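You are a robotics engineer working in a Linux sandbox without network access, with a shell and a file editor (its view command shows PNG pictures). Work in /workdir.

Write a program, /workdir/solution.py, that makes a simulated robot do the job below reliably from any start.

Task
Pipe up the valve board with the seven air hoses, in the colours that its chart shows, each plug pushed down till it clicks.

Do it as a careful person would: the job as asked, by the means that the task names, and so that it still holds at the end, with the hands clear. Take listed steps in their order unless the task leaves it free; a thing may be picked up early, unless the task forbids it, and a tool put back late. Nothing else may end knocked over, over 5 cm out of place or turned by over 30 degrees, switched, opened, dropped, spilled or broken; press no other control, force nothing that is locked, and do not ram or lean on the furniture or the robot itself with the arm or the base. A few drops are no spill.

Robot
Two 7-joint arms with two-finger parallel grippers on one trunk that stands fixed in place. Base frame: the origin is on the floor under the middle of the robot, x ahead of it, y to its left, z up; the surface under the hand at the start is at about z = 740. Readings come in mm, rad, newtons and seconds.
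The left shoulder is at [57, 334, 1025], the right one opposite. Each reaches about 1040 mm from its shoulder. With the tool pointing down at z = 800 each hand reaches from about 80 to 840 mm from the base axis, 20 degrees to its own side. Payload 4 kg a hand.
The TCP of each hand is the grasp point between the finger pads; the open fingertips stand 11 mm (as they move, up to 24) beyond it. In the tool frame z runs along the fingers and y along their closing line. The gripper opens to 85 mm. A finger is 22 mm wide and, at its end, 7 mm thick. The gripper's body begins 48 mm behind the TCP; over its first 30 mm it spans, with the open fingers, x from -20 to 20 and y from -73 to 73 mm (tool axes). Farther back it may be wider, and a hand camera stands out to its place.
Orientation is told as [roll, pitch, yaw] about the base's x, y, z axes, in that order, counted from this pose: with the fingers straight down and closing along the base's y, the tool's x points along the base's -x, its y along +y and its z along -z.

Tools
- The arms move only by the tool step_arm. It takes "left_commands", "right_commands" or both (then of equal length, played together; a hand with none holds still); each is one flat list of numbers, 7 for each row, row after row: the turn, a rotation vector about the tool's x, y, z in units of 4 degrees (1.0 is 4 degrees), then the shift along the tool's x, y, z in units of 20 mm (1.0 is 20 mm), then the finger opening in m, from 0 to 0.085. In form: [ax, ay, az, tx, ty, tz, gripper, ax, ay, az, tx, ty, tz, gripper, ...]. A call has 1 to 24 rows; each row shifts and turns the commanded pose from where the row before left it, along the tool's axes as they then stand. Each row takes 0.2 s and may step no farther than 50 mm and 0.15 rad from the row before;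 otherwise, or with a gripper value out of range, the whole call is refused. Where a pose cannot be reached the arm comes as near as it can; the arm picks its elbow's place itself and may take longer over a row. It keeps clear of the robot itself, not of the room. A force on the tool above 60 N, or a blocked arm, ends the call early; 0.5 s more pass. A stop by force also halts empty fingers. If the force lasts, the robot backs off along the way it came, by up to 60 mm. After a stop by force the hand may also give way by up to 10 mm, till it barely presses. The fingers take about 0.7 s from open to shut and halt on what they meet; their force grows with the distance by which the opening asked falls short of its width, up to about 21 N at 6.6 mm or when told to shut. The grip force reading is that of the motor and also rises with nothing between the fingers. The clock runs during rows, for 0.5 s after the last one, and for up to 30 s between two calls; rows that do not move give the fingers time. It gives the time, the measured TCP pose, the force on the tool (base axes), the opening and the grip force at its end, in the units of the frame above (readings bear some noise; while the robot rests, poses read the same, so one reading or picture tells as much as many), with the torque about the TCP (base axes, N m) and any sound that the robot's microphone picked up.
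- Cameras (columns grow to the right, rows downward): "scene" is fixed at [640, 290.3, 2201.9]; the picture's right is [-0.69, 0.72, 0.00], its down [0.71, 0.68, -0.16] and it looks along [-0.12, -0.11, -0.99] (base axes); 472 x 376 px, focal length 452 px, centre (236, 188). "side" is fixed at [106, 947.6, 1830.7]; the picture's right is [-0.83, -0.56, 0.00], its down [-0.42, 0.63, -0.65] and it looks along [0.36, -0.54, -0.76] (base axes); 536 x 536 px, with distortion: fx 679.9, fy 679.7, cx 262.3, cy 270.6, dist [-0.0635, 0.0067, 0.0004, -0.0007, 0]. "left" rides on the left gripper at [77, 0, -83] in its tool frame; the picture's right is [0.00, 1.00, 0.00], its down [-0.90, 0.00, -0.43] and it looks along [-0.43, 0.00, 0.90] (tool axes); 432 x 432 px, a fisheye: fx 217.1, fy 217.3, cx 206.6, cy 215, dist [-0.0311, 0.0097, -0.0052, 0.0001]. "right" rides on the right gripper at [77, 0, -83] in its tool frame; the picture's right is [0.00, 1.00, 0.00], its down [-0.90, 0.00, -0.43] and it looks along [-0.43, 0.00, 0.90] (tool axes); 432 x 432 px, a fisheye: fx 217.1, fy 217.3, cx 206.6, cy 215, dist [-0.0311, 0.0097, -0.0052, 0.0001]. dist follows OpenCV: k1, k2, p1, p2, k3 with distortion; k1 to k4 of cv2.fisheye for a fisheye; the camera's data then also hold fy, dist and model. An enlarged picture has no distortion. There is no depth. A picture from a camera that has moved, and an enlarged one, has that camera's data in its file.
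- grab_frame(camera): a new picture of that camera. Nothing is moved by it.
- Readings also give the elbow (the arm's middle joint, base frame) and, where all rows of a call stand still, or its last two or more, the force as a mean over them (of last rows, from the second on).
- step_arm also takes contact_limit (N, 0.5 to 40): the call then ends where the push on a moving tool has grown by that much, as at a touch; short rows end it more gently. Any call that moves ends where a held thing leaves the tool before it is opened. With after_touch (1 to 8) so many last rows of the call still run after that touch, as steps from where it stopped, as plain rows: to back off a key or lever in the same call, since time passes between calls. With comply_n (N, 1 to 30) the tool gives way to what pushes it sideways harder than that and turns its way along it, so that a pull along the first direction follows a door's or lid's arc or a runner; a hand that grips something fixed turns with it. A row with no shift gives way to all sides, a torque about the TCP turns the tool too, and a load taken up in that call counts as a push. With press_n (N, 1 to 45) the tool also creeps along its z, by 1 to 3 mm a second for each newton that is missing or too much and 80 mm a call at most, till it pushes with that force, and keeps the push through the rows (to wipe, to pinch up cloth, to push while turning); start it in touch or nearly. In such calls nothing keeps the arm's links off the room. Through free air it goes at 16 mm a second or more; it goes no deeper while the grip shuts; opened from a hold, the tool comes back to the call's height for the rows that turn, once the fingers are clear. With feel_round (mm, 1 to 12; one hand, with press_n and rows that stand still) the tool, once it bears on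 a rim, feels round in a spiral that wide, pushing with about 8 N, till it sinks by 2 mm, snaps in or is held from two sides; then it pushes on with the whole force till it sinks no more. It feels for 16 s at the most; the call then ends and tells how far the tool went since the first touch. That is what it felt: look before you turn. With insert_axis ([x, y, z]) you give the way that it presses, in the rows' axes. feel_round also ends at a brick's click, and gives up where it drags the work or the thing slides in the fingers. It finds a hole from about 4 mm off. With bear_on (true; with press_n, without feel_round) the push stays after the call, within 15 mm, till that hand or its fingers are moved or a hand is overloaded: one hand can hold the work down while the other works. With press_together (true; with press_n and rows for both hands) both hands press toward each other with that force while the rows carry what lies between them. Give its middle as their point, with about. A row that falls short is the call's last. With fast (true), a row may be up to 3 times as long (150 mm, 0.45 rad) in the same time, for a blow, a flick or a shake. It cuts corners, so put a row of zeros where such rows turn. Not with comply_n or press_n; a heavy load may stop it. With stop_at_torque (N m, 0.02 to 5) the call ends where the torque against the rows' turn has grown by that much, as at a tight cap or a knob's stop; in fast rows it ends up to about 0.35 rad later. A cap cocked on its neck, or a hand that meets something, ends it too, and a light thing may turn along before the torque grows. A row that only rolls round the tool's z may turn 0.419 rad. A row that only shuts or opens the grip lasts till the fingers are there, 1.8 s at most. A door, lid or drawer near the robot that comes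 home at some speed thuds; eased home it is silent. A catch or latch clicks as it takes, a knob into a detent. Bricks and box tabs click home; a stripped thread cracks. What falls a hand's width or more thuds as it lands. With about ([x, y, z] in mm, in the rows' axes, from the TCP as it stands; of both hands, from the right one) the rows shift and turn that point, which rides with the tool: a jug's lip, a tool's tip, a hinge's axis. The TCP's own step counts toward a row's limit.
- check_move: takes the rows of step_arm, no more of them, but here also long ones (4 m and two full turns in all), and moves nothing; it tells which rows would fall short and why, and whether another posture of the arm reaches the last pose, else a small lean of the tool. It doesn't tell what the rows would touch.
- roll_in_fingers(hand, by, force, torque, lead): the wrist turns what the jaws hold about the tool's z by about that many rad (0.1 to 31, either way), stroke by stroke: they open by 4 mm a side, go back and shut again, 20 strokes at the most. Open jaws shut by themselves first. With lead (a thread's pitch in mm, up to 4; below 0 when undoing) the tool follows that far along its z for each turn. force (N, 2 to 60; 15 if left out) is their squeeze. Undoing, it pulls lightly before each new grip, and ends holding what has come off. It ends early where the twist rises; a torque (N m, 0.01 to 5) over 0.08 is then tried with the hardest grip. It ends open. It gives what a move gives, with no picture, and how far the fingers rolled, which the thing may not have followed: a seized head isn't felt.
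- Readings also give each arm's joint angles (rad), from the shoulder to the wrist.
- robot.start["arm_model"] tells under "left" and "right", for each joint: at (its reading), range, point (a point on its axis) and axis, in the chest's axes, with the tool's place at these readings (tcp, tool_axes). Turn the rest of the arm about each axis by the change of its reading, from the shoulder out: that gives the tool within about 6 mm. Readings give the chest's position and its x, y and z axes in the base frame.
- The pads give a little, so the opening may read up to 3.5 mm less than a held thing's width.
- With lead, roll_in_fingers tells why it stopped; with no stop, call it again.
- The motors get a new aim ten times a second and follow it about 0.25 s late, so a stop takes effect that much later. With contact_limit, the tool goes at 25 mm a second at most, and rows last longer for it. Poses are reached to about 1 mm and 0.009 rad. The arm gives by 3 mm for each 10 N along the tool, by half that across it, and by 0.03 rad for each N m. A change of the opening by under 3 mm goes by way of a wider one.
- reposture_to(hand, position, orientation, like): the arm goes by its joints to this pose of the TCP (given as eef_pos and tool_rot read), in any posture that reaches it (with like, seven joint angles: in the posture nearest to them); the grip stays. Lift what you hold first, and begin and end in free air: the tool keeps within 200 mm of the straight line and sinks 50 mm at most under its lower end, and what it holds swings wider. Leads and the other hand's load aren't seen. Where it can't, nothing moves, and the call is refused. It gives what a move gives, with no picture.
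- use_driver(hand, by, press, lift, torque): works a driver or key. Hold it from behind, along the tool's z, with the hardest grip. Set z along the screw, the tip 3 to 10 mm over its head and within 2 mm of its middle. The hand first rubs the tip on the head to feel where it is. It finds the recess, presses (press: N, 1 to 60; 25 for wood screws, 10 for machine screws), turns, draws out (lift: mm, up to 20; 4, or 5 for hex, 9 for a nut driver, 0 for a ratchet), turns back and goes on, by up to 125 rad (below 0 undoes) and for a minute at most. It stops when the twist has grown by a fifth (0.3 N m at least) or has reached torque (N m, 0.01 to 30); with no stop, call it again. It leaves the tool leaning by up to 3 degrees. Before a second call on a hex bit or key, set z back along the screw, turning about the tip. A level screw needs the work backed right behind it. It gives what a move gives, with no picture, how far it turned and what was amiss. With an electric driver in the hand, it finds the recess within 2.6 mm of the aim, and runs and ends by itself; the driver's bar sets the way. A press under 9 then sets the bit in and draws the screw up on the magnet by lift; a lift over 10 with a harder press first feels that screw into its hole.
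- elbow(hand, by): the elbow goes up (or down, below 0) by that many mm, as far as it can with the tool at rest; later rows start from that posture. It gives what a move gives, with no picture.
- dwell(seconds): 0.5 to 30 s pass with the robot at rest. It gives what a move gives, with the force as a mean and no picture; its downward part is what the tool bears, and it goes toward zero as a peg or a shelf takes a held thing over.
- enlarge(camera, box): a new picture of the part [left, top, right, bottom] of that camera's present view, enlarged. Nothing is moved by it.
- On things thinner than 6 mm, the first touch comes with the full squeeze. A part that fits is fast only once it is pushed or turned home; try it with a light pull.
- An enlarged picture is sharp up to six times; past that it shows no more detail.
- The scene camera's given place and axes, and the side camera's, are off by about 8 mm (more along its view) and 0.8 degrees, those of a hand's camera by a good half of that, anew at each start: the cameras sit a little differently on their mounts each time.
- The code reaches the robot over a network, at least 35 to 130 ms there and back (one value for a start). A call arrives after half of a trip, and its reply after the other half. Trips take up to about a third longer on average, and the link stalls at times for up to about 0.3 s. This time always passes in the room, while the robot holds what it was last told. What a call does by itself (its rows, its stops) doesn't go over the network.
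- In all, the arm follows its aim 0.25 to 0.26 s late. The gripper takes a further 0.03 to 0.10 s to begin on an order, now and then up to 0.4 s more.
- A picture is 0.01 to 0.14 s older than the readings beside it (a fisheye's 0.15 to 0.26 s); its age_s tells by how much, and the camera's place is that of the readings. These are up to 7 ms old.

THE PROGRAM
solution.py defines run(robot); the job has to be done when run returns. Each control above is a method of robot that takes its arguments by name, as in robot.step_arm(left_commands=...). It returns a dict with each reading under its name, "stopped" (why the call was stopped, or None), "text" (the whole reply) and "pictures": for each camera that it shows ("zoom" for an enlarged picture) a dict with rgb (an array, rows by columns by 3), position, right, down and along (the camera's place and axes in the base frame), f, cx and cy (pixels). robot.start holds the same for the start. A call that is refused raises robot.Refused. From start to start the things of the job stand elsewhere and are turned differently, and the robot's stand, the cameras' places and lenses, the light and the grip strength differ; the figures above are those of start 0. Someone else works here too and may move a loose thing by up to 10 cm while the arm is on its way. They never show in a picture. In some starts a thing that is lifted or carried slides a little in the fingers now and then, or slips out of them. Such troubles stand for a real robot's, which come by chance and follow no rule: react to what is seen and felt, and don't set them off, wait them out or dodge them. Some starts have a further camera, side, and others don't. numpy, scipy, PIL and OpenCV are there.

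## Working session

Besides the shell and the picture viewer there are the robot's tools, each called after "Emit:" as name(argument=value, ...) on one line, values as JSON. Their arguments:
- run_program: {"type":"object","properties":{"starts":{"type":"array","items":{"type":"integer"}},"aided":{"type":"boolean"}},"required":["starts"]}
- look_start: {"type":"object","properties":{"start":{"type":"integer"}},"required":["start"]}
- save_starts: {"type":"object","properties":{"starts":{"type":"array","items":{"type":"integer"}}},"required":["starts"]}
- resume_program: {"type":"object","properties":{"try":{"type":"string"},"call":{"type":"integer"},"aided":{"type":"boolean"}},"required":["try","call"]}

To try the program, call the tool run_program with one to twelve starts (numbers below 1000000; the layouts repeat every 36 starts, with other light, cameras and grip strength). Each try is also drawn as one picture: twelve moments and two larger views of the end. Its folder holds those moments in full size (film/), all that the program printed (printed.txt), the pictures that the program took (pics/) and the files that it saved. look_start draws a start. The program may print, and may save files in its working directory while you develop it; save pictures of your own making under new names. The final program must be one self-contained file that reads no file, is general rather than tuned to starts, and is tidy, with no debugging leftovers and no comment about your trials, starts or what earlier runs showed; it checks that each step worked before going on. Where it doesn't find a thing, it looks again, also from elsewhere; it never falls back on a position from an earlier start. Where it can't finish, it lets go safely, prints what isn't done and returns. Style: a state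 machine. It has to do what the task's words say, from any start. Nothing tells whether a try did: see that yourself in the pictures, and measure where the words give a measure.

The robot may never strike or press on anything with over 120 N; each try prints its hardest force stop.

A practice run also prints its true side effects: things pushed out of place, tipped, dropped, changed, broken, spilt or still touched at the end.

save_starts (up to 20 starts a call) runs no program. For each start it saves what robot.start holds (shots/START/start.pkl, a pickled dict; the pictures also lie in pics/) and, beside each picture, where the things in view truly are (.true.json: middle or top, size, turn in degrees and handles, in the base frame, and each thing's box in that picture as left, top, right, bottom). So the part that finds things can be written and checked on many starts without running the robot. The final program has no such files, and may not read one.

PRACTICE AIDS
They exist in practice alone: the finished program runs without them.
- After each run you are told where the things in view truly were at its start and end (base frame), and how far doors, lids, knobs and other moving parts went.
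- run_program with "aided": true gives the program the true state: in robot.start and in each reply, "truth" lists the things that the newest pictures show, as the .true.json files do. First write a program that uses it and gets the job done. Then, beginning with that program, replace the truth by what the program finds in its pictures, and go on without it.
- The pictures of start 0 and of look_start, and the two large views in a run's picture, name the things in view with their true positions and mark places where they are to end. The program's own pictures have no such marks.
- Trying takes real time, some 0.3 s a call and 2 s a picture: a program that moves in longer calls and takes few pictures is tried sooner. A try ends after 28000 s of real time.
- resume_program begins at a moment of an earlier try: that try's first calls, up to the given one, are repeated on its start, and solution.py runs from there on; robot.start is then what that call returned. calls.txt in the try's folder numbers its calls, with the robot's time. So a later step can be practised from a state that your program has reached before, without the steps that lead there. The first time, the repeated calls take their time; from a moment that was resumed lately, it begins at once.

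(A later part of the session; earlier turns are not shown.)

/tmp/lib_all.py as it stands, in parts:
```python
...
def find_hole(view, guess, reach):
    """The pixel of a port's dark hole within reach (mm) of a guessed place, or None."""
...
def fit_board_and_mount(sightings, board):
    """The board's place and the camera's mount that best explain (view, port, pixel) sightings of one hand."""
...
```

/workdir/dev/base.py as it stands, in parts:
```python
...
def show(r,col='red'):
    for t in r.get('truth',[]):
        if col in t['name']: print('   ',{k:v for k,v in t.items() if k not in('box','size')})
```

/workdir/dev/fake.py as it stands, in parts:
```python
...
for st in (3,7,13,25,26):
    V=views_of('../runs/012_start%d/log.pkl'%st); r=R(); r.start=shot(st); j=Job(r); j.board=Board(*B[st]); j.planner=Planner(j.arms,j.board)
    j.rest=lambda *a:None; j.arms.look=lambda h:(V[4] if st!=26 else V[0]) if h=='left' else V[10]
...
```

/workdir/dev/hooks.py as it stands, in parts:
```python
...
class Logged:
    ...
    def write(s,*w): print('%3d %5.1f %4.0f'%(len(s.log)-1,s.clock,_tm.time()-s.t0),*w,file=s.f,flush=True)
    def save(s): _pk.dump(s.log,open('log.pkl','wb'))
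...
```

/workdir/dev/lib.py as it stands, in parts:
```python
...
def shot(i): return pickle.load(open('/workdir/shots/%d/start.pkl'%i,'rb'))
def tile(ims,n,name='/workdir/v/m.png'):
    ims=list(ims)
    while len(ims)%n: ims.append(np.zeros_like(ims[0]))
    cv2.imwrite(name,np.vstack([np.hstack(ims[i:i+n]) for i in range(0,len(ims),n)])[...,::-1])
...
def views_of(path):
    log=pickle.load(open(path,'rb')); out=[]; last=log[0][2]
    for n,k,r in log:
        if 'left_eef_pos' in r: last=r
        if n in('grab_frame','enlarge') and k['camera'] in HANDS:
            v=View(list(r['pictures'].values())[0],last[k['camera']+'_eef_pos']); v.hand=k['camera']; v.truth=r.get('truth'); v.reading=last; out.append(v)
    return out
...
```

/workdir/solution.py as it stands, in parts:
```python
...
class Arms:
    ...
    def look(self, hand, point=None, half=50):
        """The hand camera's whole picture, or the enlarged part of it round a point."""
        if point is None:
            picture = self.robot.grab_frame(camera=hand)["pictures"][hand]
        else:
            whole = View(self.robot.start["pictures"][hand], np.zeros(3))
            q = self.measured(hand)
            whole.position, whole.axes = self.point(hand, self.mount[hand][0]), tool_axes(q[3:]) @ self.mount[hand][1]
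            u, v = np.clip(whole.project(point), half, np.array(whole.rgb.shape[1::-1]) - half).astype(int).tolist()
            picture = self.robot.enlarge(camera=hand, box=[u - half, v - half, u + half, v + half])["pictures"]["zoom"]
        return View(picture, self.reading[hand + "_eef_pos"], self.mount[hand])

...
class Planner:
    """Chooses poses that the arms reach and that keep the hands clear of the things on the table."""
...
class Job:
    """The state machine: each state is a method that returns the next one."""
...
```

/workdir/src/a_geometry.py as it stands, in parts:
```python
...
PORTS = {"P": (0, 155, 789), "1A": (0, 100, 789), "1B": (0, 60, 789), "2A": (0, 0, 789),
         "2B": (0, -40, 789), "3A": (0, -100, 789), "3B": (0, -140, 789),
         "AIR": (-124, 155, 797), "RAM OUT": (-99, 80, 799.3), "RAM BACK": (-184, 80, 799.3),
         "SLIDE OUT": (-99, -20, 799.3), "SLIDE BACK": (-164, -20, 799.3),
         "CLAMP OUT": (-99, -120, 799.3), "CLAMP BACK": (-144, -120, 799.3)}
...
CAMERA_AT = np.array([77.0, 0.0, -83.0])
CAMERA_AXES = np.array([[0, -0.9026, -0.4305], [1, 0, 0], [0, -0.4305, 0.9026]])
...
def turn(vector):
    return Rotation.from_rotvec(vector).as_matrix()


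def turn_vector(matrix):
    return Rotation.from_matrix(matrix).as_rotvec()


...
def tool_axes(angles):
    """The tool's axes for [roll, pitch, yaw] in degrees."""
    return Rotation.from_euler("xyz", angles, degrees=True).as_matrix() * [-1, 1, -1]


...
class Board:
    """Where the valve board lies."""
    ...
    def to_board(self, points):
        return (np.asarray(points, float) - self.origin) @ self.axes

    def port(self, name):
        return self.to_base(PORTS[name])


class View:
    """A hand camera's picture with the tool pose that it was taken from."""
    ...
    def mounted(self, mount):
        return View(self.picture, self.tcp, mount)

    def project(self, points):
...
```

Emit:
run_program(starts=[0,13,25], aided=true)

```text
start 0: the program crashed; ended at 4 s after 1 calls; force stops 0; side effects: none; picture: runs/013_start0/film.png
truly, at the start (base frame, mm): red air hose middle [450.0, 495.0, 743.0]; red hose plug middle [413.0, 388.0, 746.0], turned 170.0 degrees; red hose plug middle [452.0, 381.0, 746.0], turned -9.0 degrees; blue air hose middle [527.0, 491.0, 743.0]; blue hose plug middle [537.0, 378.0, 746.0], turned -165.0 degrees; blue hose plug middle [575.0, 389.0, 746.0], turned 16.0 degrees; blue air hose middle [585.0, -247.0, 743.0]; blue hose plug middle [593.0, -133.0, 746.0], turned 165.0 degrees; blue hose plug middle [632.0, -143.0, 746.0], turned -14.0 degrees; blue air hose middle [786.0, 474.0, 743.0]; blue hose plug middle [761.0, 363.0, 746.0], turned 177.0 degrees; blue hose plug middle [800.0, 361.0, 746.0], turned -2.0 degrees; white air hose middle [510.0, -247.0, 743.0]; white hose plug middle [486.0, -136.0, 746.0], turned -178.0 degrees; white hose plug middle [526.0, -134.0, 746.0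], turned -178.0 degrees; white air hose middle [628.0, 518.0, 743.0]
truly, at the end (base frame, mm): red air hose middle [450.0, 495.0, 743.0]; red hose plug middle [413.0, 388.0, 746.0], turned 170.0 degrees; red hose plug middle [452.0, 381.0, 746.0], turned -9.0 degrees; blue air hose middle [527.0, 491.0, 743.0]; blue hose plug middle [537.0, 378.0, 746.0], turned -165.0 degrees; blue hose plug middle [575.0, 389.0, 746.0], turned 16.0 degrees; blue air hose middle [585.0, -247.0, 743.0]; blue hose plug middle [593.0, -133.0, 746.0], turned 165.0 degrees; blue hose plug middle [632.0, -143.0, 746.0], turned -14.0 degrees; blue air hose middle [786.0, 474.0, 743.0]; blue hose plug middle [761.0, 363.0, 746.0], turned 177.0 degrees; blue hose plug middle [800.0, 361.0, 746.0], turned -2.0 degrees; white air hose middle [510.0, -247.0, 743.0]; white hose plug middle [486.0, -136.0, 746.0], turned -178.0 degrees; white hose plug middle [526.0, -134.0, 746.0], turned -178.0 degrees; white air hose middle [628.0, 518.0, 743.0]
Traceback (most recent call last):
  File "solution.py", line 1062, in run
    try: Job(robot).run()
         ~~~~~~~~~~~~~~^^
  File "solution.py", line 748, in run
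    self.note("state", state.__name__)
    ~~~~~~~~~^^^^^^^^^^^^^^^^^^^^^^^^^
  File "solution.py", line 1058, in _note
    if w[0]=='state': R.states.append((len(R.log)-1,w[1],_pk.dumps({k:v for k,v in self.__dict__.items() if k not in('robot','arms','planner')}),_pk.dumps({k:v for k,v in self.arms.__dict__.items() if k!='robot'})))
                                                         ~~~~~~~~~^^^^^^^^^^^^^^^^^^^^^^^^^^^^^^^^^^^^^^^^^^^^^^^^^^^^^^^^^^^^^^^^^^^^^^^^^^^^^^
_pickle.PicklingError: Can't pickle <class '<run_path>.Board'>: import of module '<run_path>' failed

start 13: the program crashed; ended at 4 s after 1 calls; force stops 0; side effects: none; picture: runs/013_start13/film.png
truly, at the start (base frame, mm): red air hose middle [461.0, 444.0, 743.0]; red hose plug middle [420.0, 338.0, 746.0], turned 169.0 degrees; red hose plug middle [460.0, 330.0, 746.0], turned -10.0 degrees; blue air hose middle [527.0, 450.0, 743.0]; blue hose plug middle [500.0, 340.0, 746.0], turned 176.0 degrees; blue hose plug middle [540.0, 337.0, 746.0], turned -3.0 degrees; blue air hose middle [441.0, -293.0, 744.0]; blue hose plug middle [476.0, -185.0, 746.0], turned 150.0 degrees; blue hose plug middle [518.0, -206.0, 746.0], turned 149.0 degrees; blue air hose middle [650.0, 424.0, 744.0]; blue hose plug middle [667.0, 315.0, 746.0], turned 18.0 degrees; blue hose plug middle [703.0, 320.0, 746.0], turned 20.0 degrees; white air hose middle [418.0, -316.0, 744.0]; white hose plug middle [387.0, -200.0, 746.0], turned -168.0 degrees; white hose plug middle [420.0, -210.0, 747.0], turned -155.0 degrees; white air hose middle [595.0, 420.0, 743.0]
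truly, at the end (base frame, mm): red air hose middle [461.0, 444.0, 743.0]; red hose plug middle [420.0, 338.0, 746.0], turned 169.0 degrees; red hose plug middle [460.0, 330.0, 746.0], turned -10.0 degrees; blue air hose middle [527.0, 450.0, 743.0]; blue hose plug middle [500.0, 340.0, 746.0], turned 176.0 degrees; blue hose plug middle [540.0, 337.0, 746.0], turned -3.0 degrees; blue air hose middle [441.0, -293.0, 744.0]; blue hose plug middle [476.0, -185.0, 746.0], turned 150.0 degrees; blue hose plug middle [518.0, -206.0, 746.0], turned 149.0 degrees; blue air hose middle [650.0, 424.0, 744.0]; blue hose plug middle [667.0, 315.0, 746.0], turned 18.0 degrees; blue hose plug middle [703.0, 320.0, 746.0], turned 20.0 degrees; white air hose middle [418.0, -316.0, 744.0]; white hose plug middle [387.0, -200.0, 746.0], turned -168.0 degrees; white hose plug middle [420.0, -210.0, 747.0], turned -155.0 degrees; white air hose middle [595.0, 420.0, 743.0]
Traceback (most recent call last):
  File "solution.py", line 1062, in run
    try: Job(robot).run()
         ~~~~~~~~~~~~~~^^
  File "solution.py", line 748, in run
    self.note("state", state.__name__)
    ~~~~~~~~~^^^^^^^^^^^^^^^^^^^^^^^^^
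  File "solution.py", line 1058, in _note
    if w[0]=='state': R.states.append((len(R.log)-1,w[1],_pk.dumps({k:v for k,v in self.__dict__.items() if k not in('robot','arms','planner')}),_pk.dumps({k:v for k,v in self.arms.__dict__.items() if k!='robot'})))
                                                         ~~~~~~~~~^^^^^^^^^^^^^^^^^^^^^^^^^^^^^^^^^^^^^^^^^^^^^^^^^^^^^^^^^^^^^^^^^^^^^^^^^^^^^^
_pickle.PicklingError: Can't pickle <class '<run_path>.Board'>: import of module '<run_path>' failed

start 25: the program crashed; ended at 4 s after 1 calls; force stops 0; side effects: none; picture: runs/013_start25/film.png
truly, at the start (base frame, mm): red air hose middle [410.0, 266.0, 743.0]; red hose plug middle [366.0, 163.0, 746.0], turned -14.0 degrees; red hose plug middle [404.0, 152.0, 746.0], turned -11.0 degrees; blue air hose middle [472.0, 312.0, 743.0]; blue hose plug middle [447.0, 201.0, 746.0], turned -1.0 degrees; blue hose plug middle [487.0, 200.0, 746.0], turned 177.0 degrees; blue air hose middle [487.0, -446.0, 743.0]; blue hose plug middle [501.0, -333.0, 746.0], turned 162.0 degrees; blue hose plug middle [539.0, -345.0, 746.0], turned -17.0 degrees; blue air hose middle [646.0, 294.0, 743.0]; blue hose plug middle [615.0, 185.0, 746.0], turned 174.0 degrees; blue hose plug middle [655.0, 181.0, 746.0], turned -5.0 degrees; white air hose middle [367.0, -444.0, 743.0]; white hose plug middle [342.0, -333.0, 746.0], turned -178.0 degrees; white hose plug middle [382.0, -331.0, 746.0], turned -178.0 degrees; white air hose middle [575.0, 298.0, 743.0]
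truly, at the end (base frame, mm): red air hose middle [410.0, 266.0, 743.0]; red hose plug middle [366.0, 163.0, 746.0], turned -14.0 degrees; red hose plug middle [404.0, 152.0, 746.0], turned -11.0 degrees; blue air hose middle [472.0, 312.0, 743.0]; blue hose plug middle [447.0, 201.0, 746.0], turned -1.0 degrees; blue hose plug middle [487.0, 200.0, 746.0], turned 177.0 degrees; blue air hose middle [487.0, -446.0, 743.0]; blue hose plug middle [501.0, -333.0, 746.0], turned 162.0 degrees; blue hose plug middle [539.0, -345.0, 746.0], turned -17.0 degrees; blue air hose middle [646.0, 294.0, 743.0]; blue hose plug middle [615.0, 185.0, 746.0], turned 174.0 degrees; blue hose plug middle [655.0, 181.0, 746.0], turned -5.0 degrees; white air hose middle [367.0, -444.0, 743.0]; white hose plug middle [342.0, -333.0, 746.0], turned -178.0 degrees; white hose plug middle [382.0, -331.0, 746.0], turned -178.0 degrees; white air hose middle [575.0, 298.0, 743.0]
Traceback (most recent call last):
  File "solution.py", line 1062, in run
    try: Job(robot).run()
         ~~~~~~~~~~~~~~^^
  File "solution.py", line 748, in run
    self.note("state", state.__name__)
    ~~~~~~~~~^^^^^^^^^^^^^^^^^^^^^^^^^
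  File "solution.py", line 1058, in _note
    if w[0]=='state': R.states.append((len(R.log)-1,w[1],_pk.dumps({k:v for k,v in self.__dict__.items() if k not in('robot','arms','planner')}),_pk.dumps({k:v for k,v in self.arms.__dict__.items() if k!='robot'})))
                                                         ~~~~~~~~~^^^^^^^^^^^^^^^^^^^^^^^^^^^^^^^^^^^^^^^^^^^^^^^^^^^^^^^^^^^^^^^^^^^^^^^^^^^^^^
_pickle.PicklingError: Can't pickle <class '<run_path>.Board'>: import of module '<run_path>' failed
```

```bash
cd /workdir; python3 - <<'E'
t=open('dev/hooks.py').read()
a=t.index("    if w[0]=='state'")
t=t[:a]+'''    if w[0]=='state': R.states.append((len(R.log)-1,w[1],_pk.dumps(_enc(self))))
Job.note=_note
def _enc(o):
    if isinstance(o,(Job,Arms,Planner,Board,Plug)):
        return {'__c':type(o).__name__,'d':{k:_enc(v) for k,v in o.__dict__.items() if k not in('robot','mate','reading','lens') and not callable(v) and not (isinstance(o,Planner) and k in('arms','board'))}}
    if isinstance(o,dict): return {k:_enc(v) for k,v in o.items()}
    if isinstance(o,(list,tuple)): return type(o)(_enc(v) for v in o)
    return o
def _dec(o):
    if isinstance(o,dict) and '__c' in o:
        x=object.__new__(globals()[o['__c']]); x.mate=None; x.__dict__.update({k:_dec(v) for k,v in o['d'].items()}); return x
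    if isinstance(o,dict): return {k:_dec(v) for k,v in o.items()}
    if isinstance(o,(list,tuple)): return type(o)(_dec(v) for v in o)
    return o
RESUME=None
#RESUME
def run(robot):
    robot=Logged(robot); robot.states=[]
    try:
        if RESUME:
            import base64
            name,blob,start=_pk.loads(base64.b64decode(RESUME)); real=robot.start; robot.start=start; job=Job(robot)
            old=_dec(_pk.loads(blob)); job.arms.__dict__.update(old.arms.__dict__); old.arms=job.arms
            job.planner=Planner(job.arms,old.board); job.planner.__dict__.update(old.planner.__dict__); old.planner=job.planner
            job.__dict__.update(old.__dict__); job.arms.reading=real if 'left_eef_pos' in real else robot.dwell(seconds=0.5)
            job.locate_board=getattr(job,name); job.run()
        else: Job(robot).run()
    except Exception: robot.write(_tb.format_exc()); print('CRASH',_tb.format_exc()[-300:])
    finally: robot.save(); _pk.dump(robot.states,open('states.pkl','wb'))
'''
open('dev/hooks.py','w').write(t)
E
cat > build.sh <<'E'
#!/bin/bash
# build.sh [run_dir call]  -> development build, optionally resuming the job state saved at that call
cd /workdir; cat src/[a-y]_*.py dev/hooks.py > solution.py
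if [ -n "$1" ]; then python3 - "$1" "$2" <<'P'
import sys,pickle,base64,numpy as np
d='/workdir/runs/'+sys.argv[1]; S=[s for s in pickle.load(open(d+'/states.pkl','rb')) if s[0]==int(sys.argv[2])][0]
st=pickle.load(open(d+'/log.pkl','rb'))[0][2]; st={k:v for k,v in st.items() if k!='truth'}
st['pictures']={k:{**v,'rgb':np.zeros((432,432,0),np.uint8)} for k,v in st['pictures'].items() if k in('left','right')}
t=open('solution.py').read().replace('#RESUME','RESUME=%r'%base64.b64encode(pickle.dumps((S[1],S[2],st)))); open('solution.py','w').write(t); print('resume at',S[1])
P
fi
python3 -m py_compile solution.py && wc -l solution.py
E
./build.sh
```

```text
1086 solution.py
```

Emit:
run_program(starts=[13], aided=true)

```text
start 13: the program ran to its end; ended at 222 s after 162 calls; force stops 0; side effects: ah blue5 a is still touched; picture: runs/014_start13/film.png
truly, at the start (base frame, mm): red air hose middle [461.0, 444.0, 743.0]; red hose plug middle [420.0, 338.0, 746.0], turned 169.0 degrees; red hose plug middle [460.0, 330.0, 746.0], turned -10.0 degrees; blue air hose middle [527.0, 450.0, 743.0]; blue hose plug middle [500.0, 340.0, 746.0], turned 176.0 degrees; blue hose plug middle [540.0, 337.0, 746.0], turned -3.0 degrees; blue air hose middle [441.0, -293.0, 744.0]; blue hose plug middle [476.0, -185.0, 746.0], turned 150.0 degrees; blue hose plug middle [518.0, -206.0, 746.0], turned 149.0 degrees; blue air hose middle [650.0, 424.0, 744.0]; blue hose plug middle [667.0, 315.0, 746.0], turned 18.0 degrees; blue hose plug middle [703.0, 320.0, 746.0], turned 20.0 degrees; white air hose middle [418.0, -316.0, 744.0]; white hose plug middle [387.0, -200.0, 746.0], turned -168.0 degrees; white hose plug middle [420.0, -210.0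, 747.0], turned -155.0 degrees; white air hose middle [595.0, 420.0, 743.0]
truly, at the end (base frame, mm): red air hose middle [461.0, 444.0, 743.0]; red hose plug middle [420.0, 338.0, 746.0], turned 169.0 degrees; red hose plug middle [460.0, 330.0, 746.0], turned -10.0 degrees; blue air hose middle [527.0, 450.0, 743.0]; blue hose plug middle [500.0, 340.0, 746.0], turned 176.0 degrees; blue hose plug middle [540.0, 337.0, 746.0], turned -3.0 degrees; blue air hose middle [441.0, -293.0, 744.0]; blue hose plug middle [476.0, -185.0, 746.0], turned 150.0 degrees; blue hose plug middle [518.0, -206.0, 746.0], turned 149.0 degrees; blue air hose middle [648.0, 128.0, 863.0]; blue hose plug middle [557.0, 134.0, 841.0], turned 38.0 degrees; blue hose plug middle [654.0, 60.0, 800.0], turned -169.0 degrees; white air hose middle [418.0, -316.0, 744.0]; white hose plug middle [387.0, -200.0, 746.0], turned -168.0 degrees; white hose plug middle [420.0, -210.0, 747.0], turned -155.0 degrees; white air hose middle [595.0, 420.0, 743.0]
Not plugged in: RAM OUT, 2B, RAM BACK, 1B, SLIDE BACK, 3A, CLAMP OUT, 1A, SLIDE OUT, 3B, CLAMP BACK, P, AIR
```

```bash
cd /workdir/runs; cut -c1-230 014_start13/notes.txt | grep -v "state " | head -90
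```

```text
  7  15.8   10 calibration left 30 [654.4  60.4  -1.1] 0.03 [ 75.1  -1.9 -77.2] 0.92
 14  31.6   19 calibration right 32 [653.8  60.1  -1.5] -0.2 [ 73.3   1.5 -81.6] 0.74
 17  36.8   23 survey left blue {1: 150.0, -1: 60.0} [<blue [672.3 304.8 746.5] az-70 dip0 s0.79 M>, <blue [708.3 309.3 746.5] az-70 dip0 s0.77 M>, <blue [541.6 326.4 746.5] az-90 dip0 s0.77 M>, <blue [501.1 327.9 746.5] az-90 dip
 17  36.8   24 way 2A 0 <blue [708.3 309.3 746.5] az-70 dip0 s0.77 M> left 0 insert
 19  40.8   26 first look <blue [700.3 331.1 746.5] az110 dip-0 s0.53> <blue [710.1 302.  747.7] az-69 dip0 s0.50>
 21  42.4   28 second look <blue [710.3 301.9 747.1] az-69 dip1 s0.42>
 21  42.4   28       truth-est [-3.2  7.4 -1.2] tilt 90 est 89
 21  42.4   28 TROUBLE the two looks at the plug disagree
 26  49.0   32 survey left blue {1: 150.0, -1: 60.0} [<blue [672.3 304.8 746.5] az-70 dip0 s0.72 M>, <blue [708.3 309.3 746.5] az-70 dip0 s0.68 M>, <blue [540.1 324.9 746.5] az-90 dip0 s0.66 M>, <blue [501.1 329.4 746.5] az-90 dip
 26  49.0   32 way 2A 0 <blue [708.3 309.3 746.5] az-70 dip0 s0.68 M> left 0 insert
 28  52.9   34 first look <blue [700.3 331.1 746.5] az110 dip-0 s0.58> <blue [709.7 302.3 749.1] az-69 dip0 s0.50>
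 30  54.5   36 second look <blue [709.8 302.3 748.7] az-69 dip0 s0.43>
 30  54.5   36       truth-est [-2.7  7.  -2.8] tilt 90 est 90
 30  54.5   36 TROUBLE the two looks at the plug disagree
 34  59.8   41 survey left blue {1: 150.0, -1: 60.0} [<blue [708.3 310.8 746.5] az-70 dip0 s0.72 M>, <blue [672.3 304.8 746.5] az-70 dip0 s0.71 M>, <blue [540.1 326.4 746.5] az-90 dip0 s0.68 M>, <blue [501.1 330.9 746.5] az-90 dip
 34  59.8   41 way 2A 0 <blue [708.3 310.8 746.5] az-70 dip0 s0.72 M> left 0 insert
 36  63.7   43 first look <blue [700.3 331.1 746.5] az110 dip-0 s0.53> <blue [696.5 331.8 754.6] az119 dip-26 s0.60>
 37  66.2   45    >> left hand out of reach, approached as far as the arm can: row 6 (row 6: joint 6 at its end (1 is at the shoulder); short by 2.0 mm and 0.052 rad)
 37  66.2   45 TROUBLE a hand was stopped on its way: out of reach
 41  71.3   49 survey left blue {1: 150.0, -1: 60.0} [<blue [708.3 309.3 746.5] az-70 dip0 s0.76 M>, <blue [672.3 304.8 746.5] az-70 dip0 s0.74 M>, <blue [540.1 326.4 746.5] az-90 dip0 s0.73 M>, <blue [501.1 330.9 746.5] az-90 dip
 41  71.3   49 way 2A 0 <blue [708.3 309.3 746.5] az-70 dip0 s0.76 M> left 0 insert
 43  75.2   52 first look <blue [700.3 331.1 746.5] az110 dip-0 s0.50> <blue [709.6 302.9 747.7] az-69 dip-0 s0.49>
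 45  76.8   54 second look <blue [709.6 302.8 747.8] az-69 dip-0 s0.42>
 45  76.8   54       truth-est [-2.6  6.4 -1.8] tilt 90 est 90
 45  76.8   54 TROUBLE the two looks at the plug disagree
 49  82.1   59 survey left blue {1: 150.0, -1: 60.0} [<blue [672.3 304.8 746.5] az-70 dip0 s0.71 M>, <blue [708.3 310.8 746.5] az-70 dip0 s0.71 M>, <blue [540.1 324.9 746.5] az-90 dip0 s0.67 M>, <blue [501.1 330.9 746.5] az-90 dip
 49  82.1   59 way 2A 0 <blue [708.3 310.8 746.5] az-70 dip0 s0.71 M> left 0 insert
 51  86.1   63 first look <blue [698.8 332.6 746.5] az110 dip-0 s0.60> <blue [708.2 309.7 742.5] az-62 dip23 s0.65>
 53  88.0   65 second look <blue [707.7 308.9 745.5] az-70 dip-1 s0.65>
 53  88.0   65       truth-est [-0.7  0.3  0.8] tilt 90 est 91
 57  92.8   68 down [696.7 338.7 762.7   0.   60.  110.1] [-0.8  0.1 -0.8  0.2 -0.   0.5] [-0.4  0.4  0.7] None
 60  95.5   73 in hand left <blue [ 2.8 -0.  35.4] az0 dip-60 sl30 s0.00> <blue [ 1.3  0.8 39.8] az-1 dip-48 sl42 s0.70>
 60  95.5   73       truth-est [-0.2  3.7  5.8] tilt 90 est 101
 63 102.2   88 in hand left <blue [ 1.3  0.8 39.8] az-1 dip-48 sl42 s0.70> <blue [ 2.1  1.1 36.8] az1 dip-56 sl34 s0.57>
 63 102.2   88       truth-est [-2.4 -0.6  0.4] tilt 11 est 7
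 65 104.3   91 over port 2A 0 [0.4 0.  0.1]
 66 106.5   96    >> heard: snap
 66 106.5   96 pushed [ 2.4  0.8 -0.7] heard: snap [2.4 0.9 0.6]
 68 108.9   98 backed off [-0.6 -1.  -0.2]
 70 113.0  103 survey left blue {1: 150.0, -1: 60.0} [<blue [656.8 289.4 746.5] az140 dip-0 s0.78>, <blue [541.6 327.9 746.5] az-90 dip0 s0.72 M>, <blue [501.1 329.4 746.5] az-90 dip0 s0.70 M>]
 70 113.0  103 way RAM OUT 100 <blue [656.8 289.4 746.5] az140 dip-0 s0.78> left 0 hand over
 72 116.5  106 first look <blue [652.3 293.9 746.5] az140 dip-0 s1.00> <blue [653.4 291.5 745.5] az138 dip14 s0.96>
 74 118.1  108 second look <blue [653.4 290.4 747.3] az138 dip16 s0.96>
 74 118.1  108       truth-est [ 0.4  0.  -1.4] tilt 75 est 74
 77 121.4  110 down [640.8 301.9 762.    0.   15.6 137.6] [-0.1  1.1  4.2  0.  -0.3 -0.1] [0.3 0.  1.4] stopped in row 1 (left hand): the force on the tool changed by as much as was asked; the commanded pose now lies on the row's 
 78 122.8  112 TROUBLE the plug is not in the fingers
 82 128.3  119 survey left blue {1: 150.0, -1: 60.0} [<blue [540.1 324.9 746.5] az-90 dip0 s0.74 M>, <blue [658.3 290.9 746.5] az140 dip-0 s0.73>, <blue [501.1 330.9 746.5] az-90 dip0 s0.64 M>]
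 82 128.3  119 way RAM OUT 100 <blue [658.3 290.9 746.5] az140 dip-0 s0.73> left 0 hand over
 84 131.7  122 first look <blue [655.3 295.4 746.5] az140 dip-0 s1.00> <blue [657.2 293.7 746. ] az133 dip13 s0.96>
 86 133.3  124 second look <blue [657.3 292.4 748.2] az133 dip15 s0.96>
 86 133.3  124       truth-est [ 0.2  0.8 -2.2] tilt 76 est 75
 90 137.4  128 down [645.7 304.8 762.8   0.   15.5 132.9] [ 0.4  0.6  3.4  0.2 -0.4  0.1] [0.4 0.2 1.2] stopped in row 1 (left hand): the force on the tool changed by as much as was asked; the commanded pose now lies on the row's 
 91 138.4  129    force left [-1.5, 2.5, 5.3]
 91 138.4  129 TROUBLE the plug is not in the fingers
 95 143.8  136 survey left blue {1: 150.0, -1: 60.0} [<blue [663.1 295.7 746.5] az130 dip-0 s0.80>, <blue [540.1 324.9 746.5] az-90 dip0 s0.72 M>, <blue [501.1 330.9 746.5] az-90 dip0 s0.69 M>]
 95 143.8  136 way RAM OUT 100 <blue [663.1 295.7 746.5] az130 dip-0 s0.80> left 0 hand over
 97 146.9  139 first look <blue [660.1 298.7 746.5] az130 dip-0 s0.81> <blue [660.6 295.8 745.4] az129 dip14 s0.95>
 99 148.6  140 second look <blue [660.7 294.6 747.2] az129 dip15 s0.95>
 99 148.6  140       truth-est [ 0.4  0.1 -1.2] tilt 76 est 75
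103 152.7  143 down [650.1 307.8 762.    0.   15.1 128.6] [-0.7 -0.5  4.2  0.  -0.4  0.3] [ 0.5  0.4 -0.1] stopped in row 1 (left hand): the force on the tool changed by as much as was asked; the commanded pose now lies on the row
104 153.9  145 TROUBLE the plug is not in the fingers
108 158.9  151 survey left blue {1: 150.0, -1: 60.0} [<blue [664.6 295.7 746.5] az130 dip-0 s0.72>, <blue [540.1 324.9 746.5] az-90 dip0 s0.69 M>, <blue [499.6 327.9 746.5] az-90 dip0 s0.60 M>]
108 158.9  151 way RAM OUT 100 <blue [664.6 295.7 746.5] az130 dip-0 s0.72> left 0 hand over
110 162.1  154 first look <blue [661.6 298.7 746.5] az130 dip-0 s0.92> <blue [662.4 296.5 746.1] az128 dip14 s0.96>
112 163.9  156 second look <blue [662.5 295.3 747.9] az127 dip15 s0.96>
112 163.9  156       truth-est [-0.2  0.5 -1.9] tilt 75 est 75
116 168.1  158 down [652.2 308.9 762.6   0.   15.5 127.3] [ 0.8  0.   3.6  0.  -0.1  0.1] [ 0.3 -0.5 -0.1] stopped in row 1 (left hand): the force on the tool changed by as much as was asked; the commanded pose now lies on the row
117 169.3  160 TROUBLE the plug is not in the fingers
121 174.7  165 survey left blue {1: 150.0, -1: 60.0} [<blue [666.1 295.7 746.5] az130 dip-0 s0.78>, <blue [540.1 324.9 746.5] az-90 dip0 s0.71 M>, <blue [501.1 330.9 746.5] az-90 dip0 s0.63 M>]
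121 174.7  165 way RAM OUT 100 <blue [666.1 295.7 746.5] az130 dip-0 s0.78> left 0 hand over
123 177.8  167 first look <blue [663.1 300.2 746.5] az130 dip-0 s0.89> <blue [665.1 297.2 746. ] az125 dip14 s0.95>
125 179.5  169 second look <blue [665.1 295.1 749.3] az125 dip17 s0.94>
125 179.5  169       truth-est [ 0.6  1.  -3.7] tilt 75 est 73
129 183.3  171 down [655.1 309.4 763.4   0.   17.2 124.8] [ 0.7  0.6  2.9  0.4  0.3 -0.2] [-1.3 -0.2  4.8] None
132 185.7  175 in hand left <blue [11.7  0.  21.5] az180 dip0 sl-90 s0.00> <blue [ 9.6  0.4 24.6] az-179 dip4 sl-94 s1.00>
132 185.7  175       truth-est [ 0.5 -0.   0.5] tilt 75 est 77
137 196.7  188 in hand left <blue [ 9.6  0.4 24.6] az-179 dip4 sl-94 s1.00> <blue [ 9.1  0.4 25.4] az-180 dip6 sl-96 s0.97>
137 196.7  188       truth-est [1.  1.3 1.7] tilt 28 est 32
138 196.7  189 taker sees <blue [534.  142.7 925.5] az89 dip58 s0.97> <blue [534.7 145.7 927. ] az90 dip63 s0.97>
138 196.7  189       truth-est [-0.7 -2.5 -0.3] tilt 28 est 27
142 201.5  196 taken 12.9 [ 0.1 -1.1  0.3] [0.  0.  0.2]
147 208.0  207 in hand right <blue [ 8.6  0.  33.6] az-0 dip-60 sl30 s0.00> <blue [ 5.8  0.5 35.9] az4 dip-51 sl39 s0.56>
147 208.0  207       truth-est [-0.1 -3.1  2.2] tilt 3 est 9
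150 211.0  212 over port RAM OUT 90 [0.1 0.1 0. ]
151 213.0  215 pushed [-0.7  1.5  2.5]  [0.8 2.3 0.8]
154 214.6  218 in hand right <blue [ 5.8  0.5 35.9] az4 dip-51 sl39 s0.56> <blue [ 5.4  0.5 37. ] az6 dip-47 sl43 s0.64>
154 214.6  218       truth-est [-0.8 -5.3  2.4] tilt 6 est 6
157 217.3  222 over port RAM OUT 90 [ 0.2 -0.4  0.4]
158 219.3  225 pushed [-0.7  1.7  4.3]  [ 0.3  1.4 -0.1]
161 220.8  228 in hand right <blue [ 5.4  0.5 37. ] az6 dip-47 sl43 s0.64> <blue [ 5.5  0.3 37.7] az-0 dip-43 sl47 s0.62>
```

```bash
cd /workdir/dev; cat > show.py <<'E'
# show.py run n1 n2 ... : pictures taken at those call numbers
import sys,pickle,cv2,numpy as np
log=pickle.load(open('/workdir/runs/%s/log.pkl'%sys.argv[1],'rb')); ims=[]
for n in map(int,sys.argv[2:]):
    im=cv2.resize(list(log[n][2]['pictures'].values())[0]['rgb'],(320,320),interpolation=cv2.INTER_AREA).copy(); cv2.putText(im,str(n),(4,16),0,0.6,(255,255,0),2); ims.append(im)
c=min(5,len(ims))
while len(ims)%c: ims.append(np.zeros_like(ims[0]))
cv2.imwrite('/workdir/v/m.png',np.vstack([np.hstack(ims[i:i+c]) for i in range(0,len(ims),c)])[...,::-1])
E
python3 show.py 014_start13 19 21 60 63 70 72 74 132 137 138 147 152 154 159 161
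```

```text
(no output)
```

View /workdir/v/m.png

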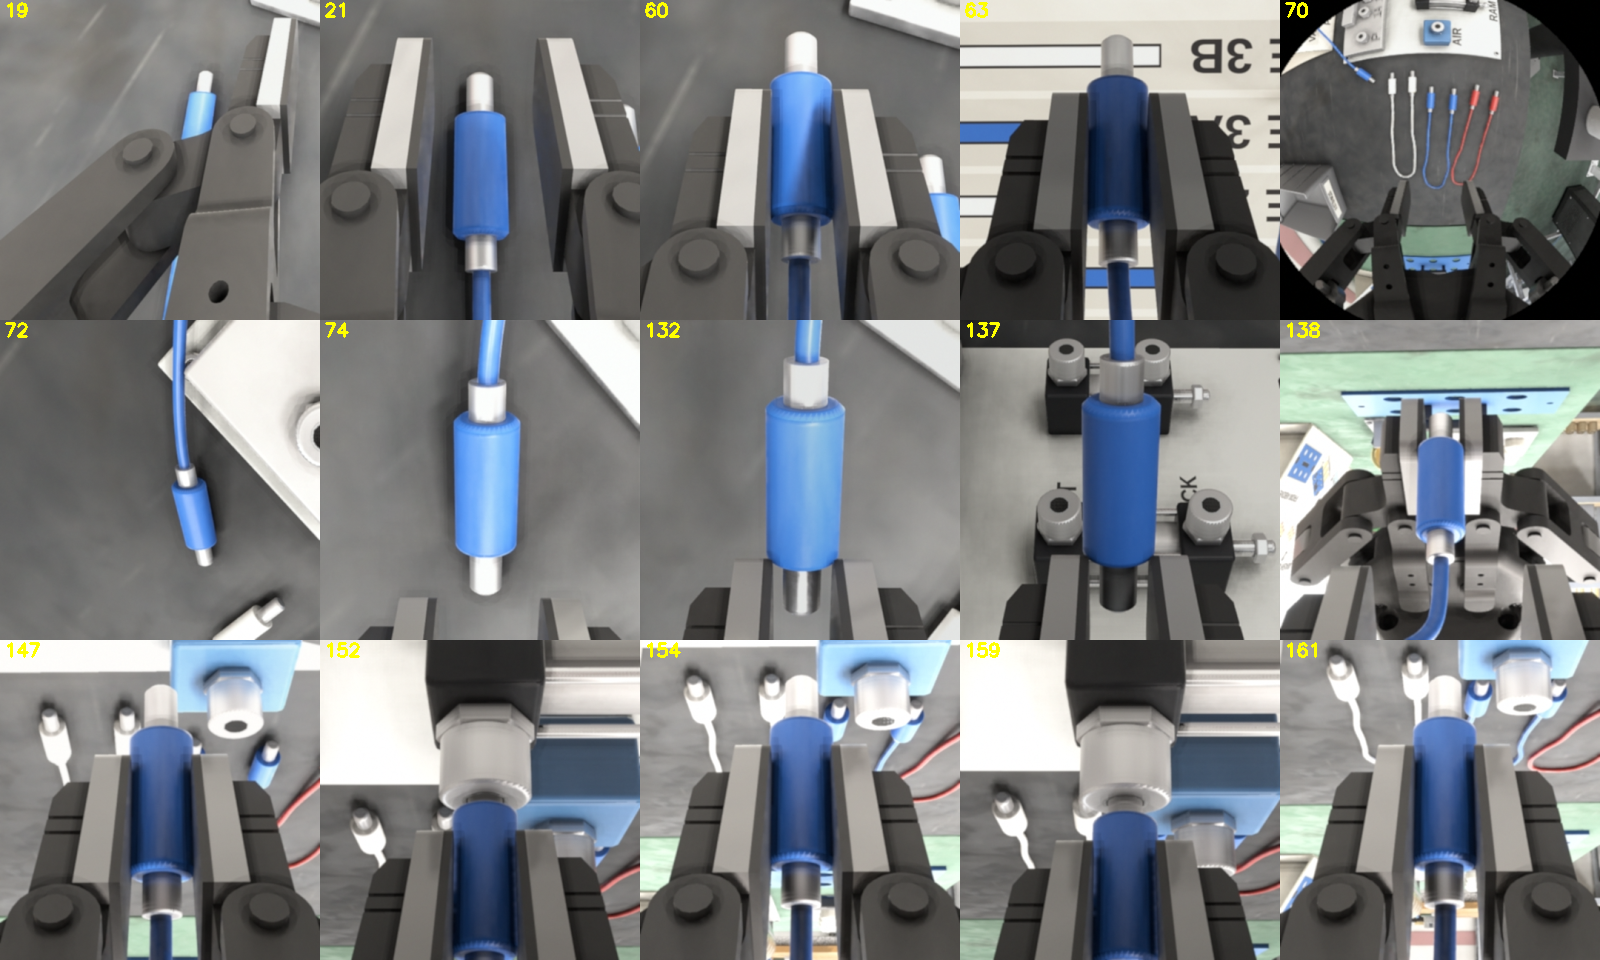

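```bash
cd /workdir/dev; cat > t5.py <<'E'
from lib import *
V=[v for v in views_of('../runs/005_start0/log.pkl') if v.hand=='left' and v.fisheye]
b=Board(704,110,0); S=[(v,p,find_hole(v,b.port(p),14)) for v in V for p in PORTS]; S=[s for s in S if s[2] is not None]
def alt(v,wr,wp):
    R=tool_axes(np.degrees(v.reading['left_tool_rot'])); R2=v.tool@turn(wr*turn_vector(v.tool.T@R))
    pic=dict(v.picture); A=R2@CAMERA_AXES; pic['right'],pic['down'],pic['along']=A.T
    tcp2=np.array(v.picture['position'])-v.tool@CAMERA_AT+[0.95,-1.08,0.15]
    return View(pic,v.tcp*(1-wp)+wp*tcp2)
for wr in (0,.5,1):
  for wp in (0,1):
    bb,m,e=fit_board_and_mount([(alt(v,wr,wp),p,u) for v,p,u in S],b); print(wr,wp,bb.origin,round(bb.yaw,2),m[0],round(e,2))
bb,m,e=fit_board_and_mount(S,b)
for p in PORTS:
    R=[(v.mounted(m),u) for v,q,u in S if q==p]
    f=least_squares(lambda X:np.ravel([v.project(X)-u for v,u in R]),bb.port(p)); print(p,len(R),bb.to_board(f.x)-PORTS[p],end='; ')
E
python3 t5.py
```

```text
0 0 [703.88 110.34  -0.05] 0.05 [ 74.    -1.74 -83.61] 0.96
0 1 [703.7  110.4    0.28] 0.1 [ 74.1   -1.77 -83.91] 0.72
0.5 0 [703.96 110.35  -0.29] 0.03 [ 73.91  -1.71 -83.38] 0.91
0.5 1 [703.79 110.4    0.09] 0.08 [ 73.98  -1.72 -83.76] 0.76
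1 0 [704.03 110.36  -0.45] 0.0 [ 73.76  -1.66 -83.25] 1.01
1 1 [703.87 110.42  -0.07] 0.05 [ 73.85  -1.66 -83.65] 1.02
P 7 [-0.11  0.08  0.02]; 1A 6 [-0.12  0.02  0.05]; 1B 5 [-0.06 -0.01  0.05]; 2A 7 [ 0.13 -0.01 -0.18]; 2B 8 [ 0.06 -0.12  0.04]; 3A 8 [ 0.11 -0.19 -0.02]; 3B 7 [ 0.04 -0.09  0.07]; AIR 6 [ 0.01  0.51 -0.44]; RAM OUT 8 [ 0.08  0.19 -0.4 ]; RAM BACK 6 [-0.19  0.16 -0.26]; SLIDE OUT 8 [ 0.01 -0.02 -0.32]; SLIDE BACK 6 [-0.08 -0.05 -0.35]; CLAMP OUT 7 [ 0.01 -0.16 -0.37]; CLAMP BACK 7 [-0.03 -0.15 -0.39]; 
```

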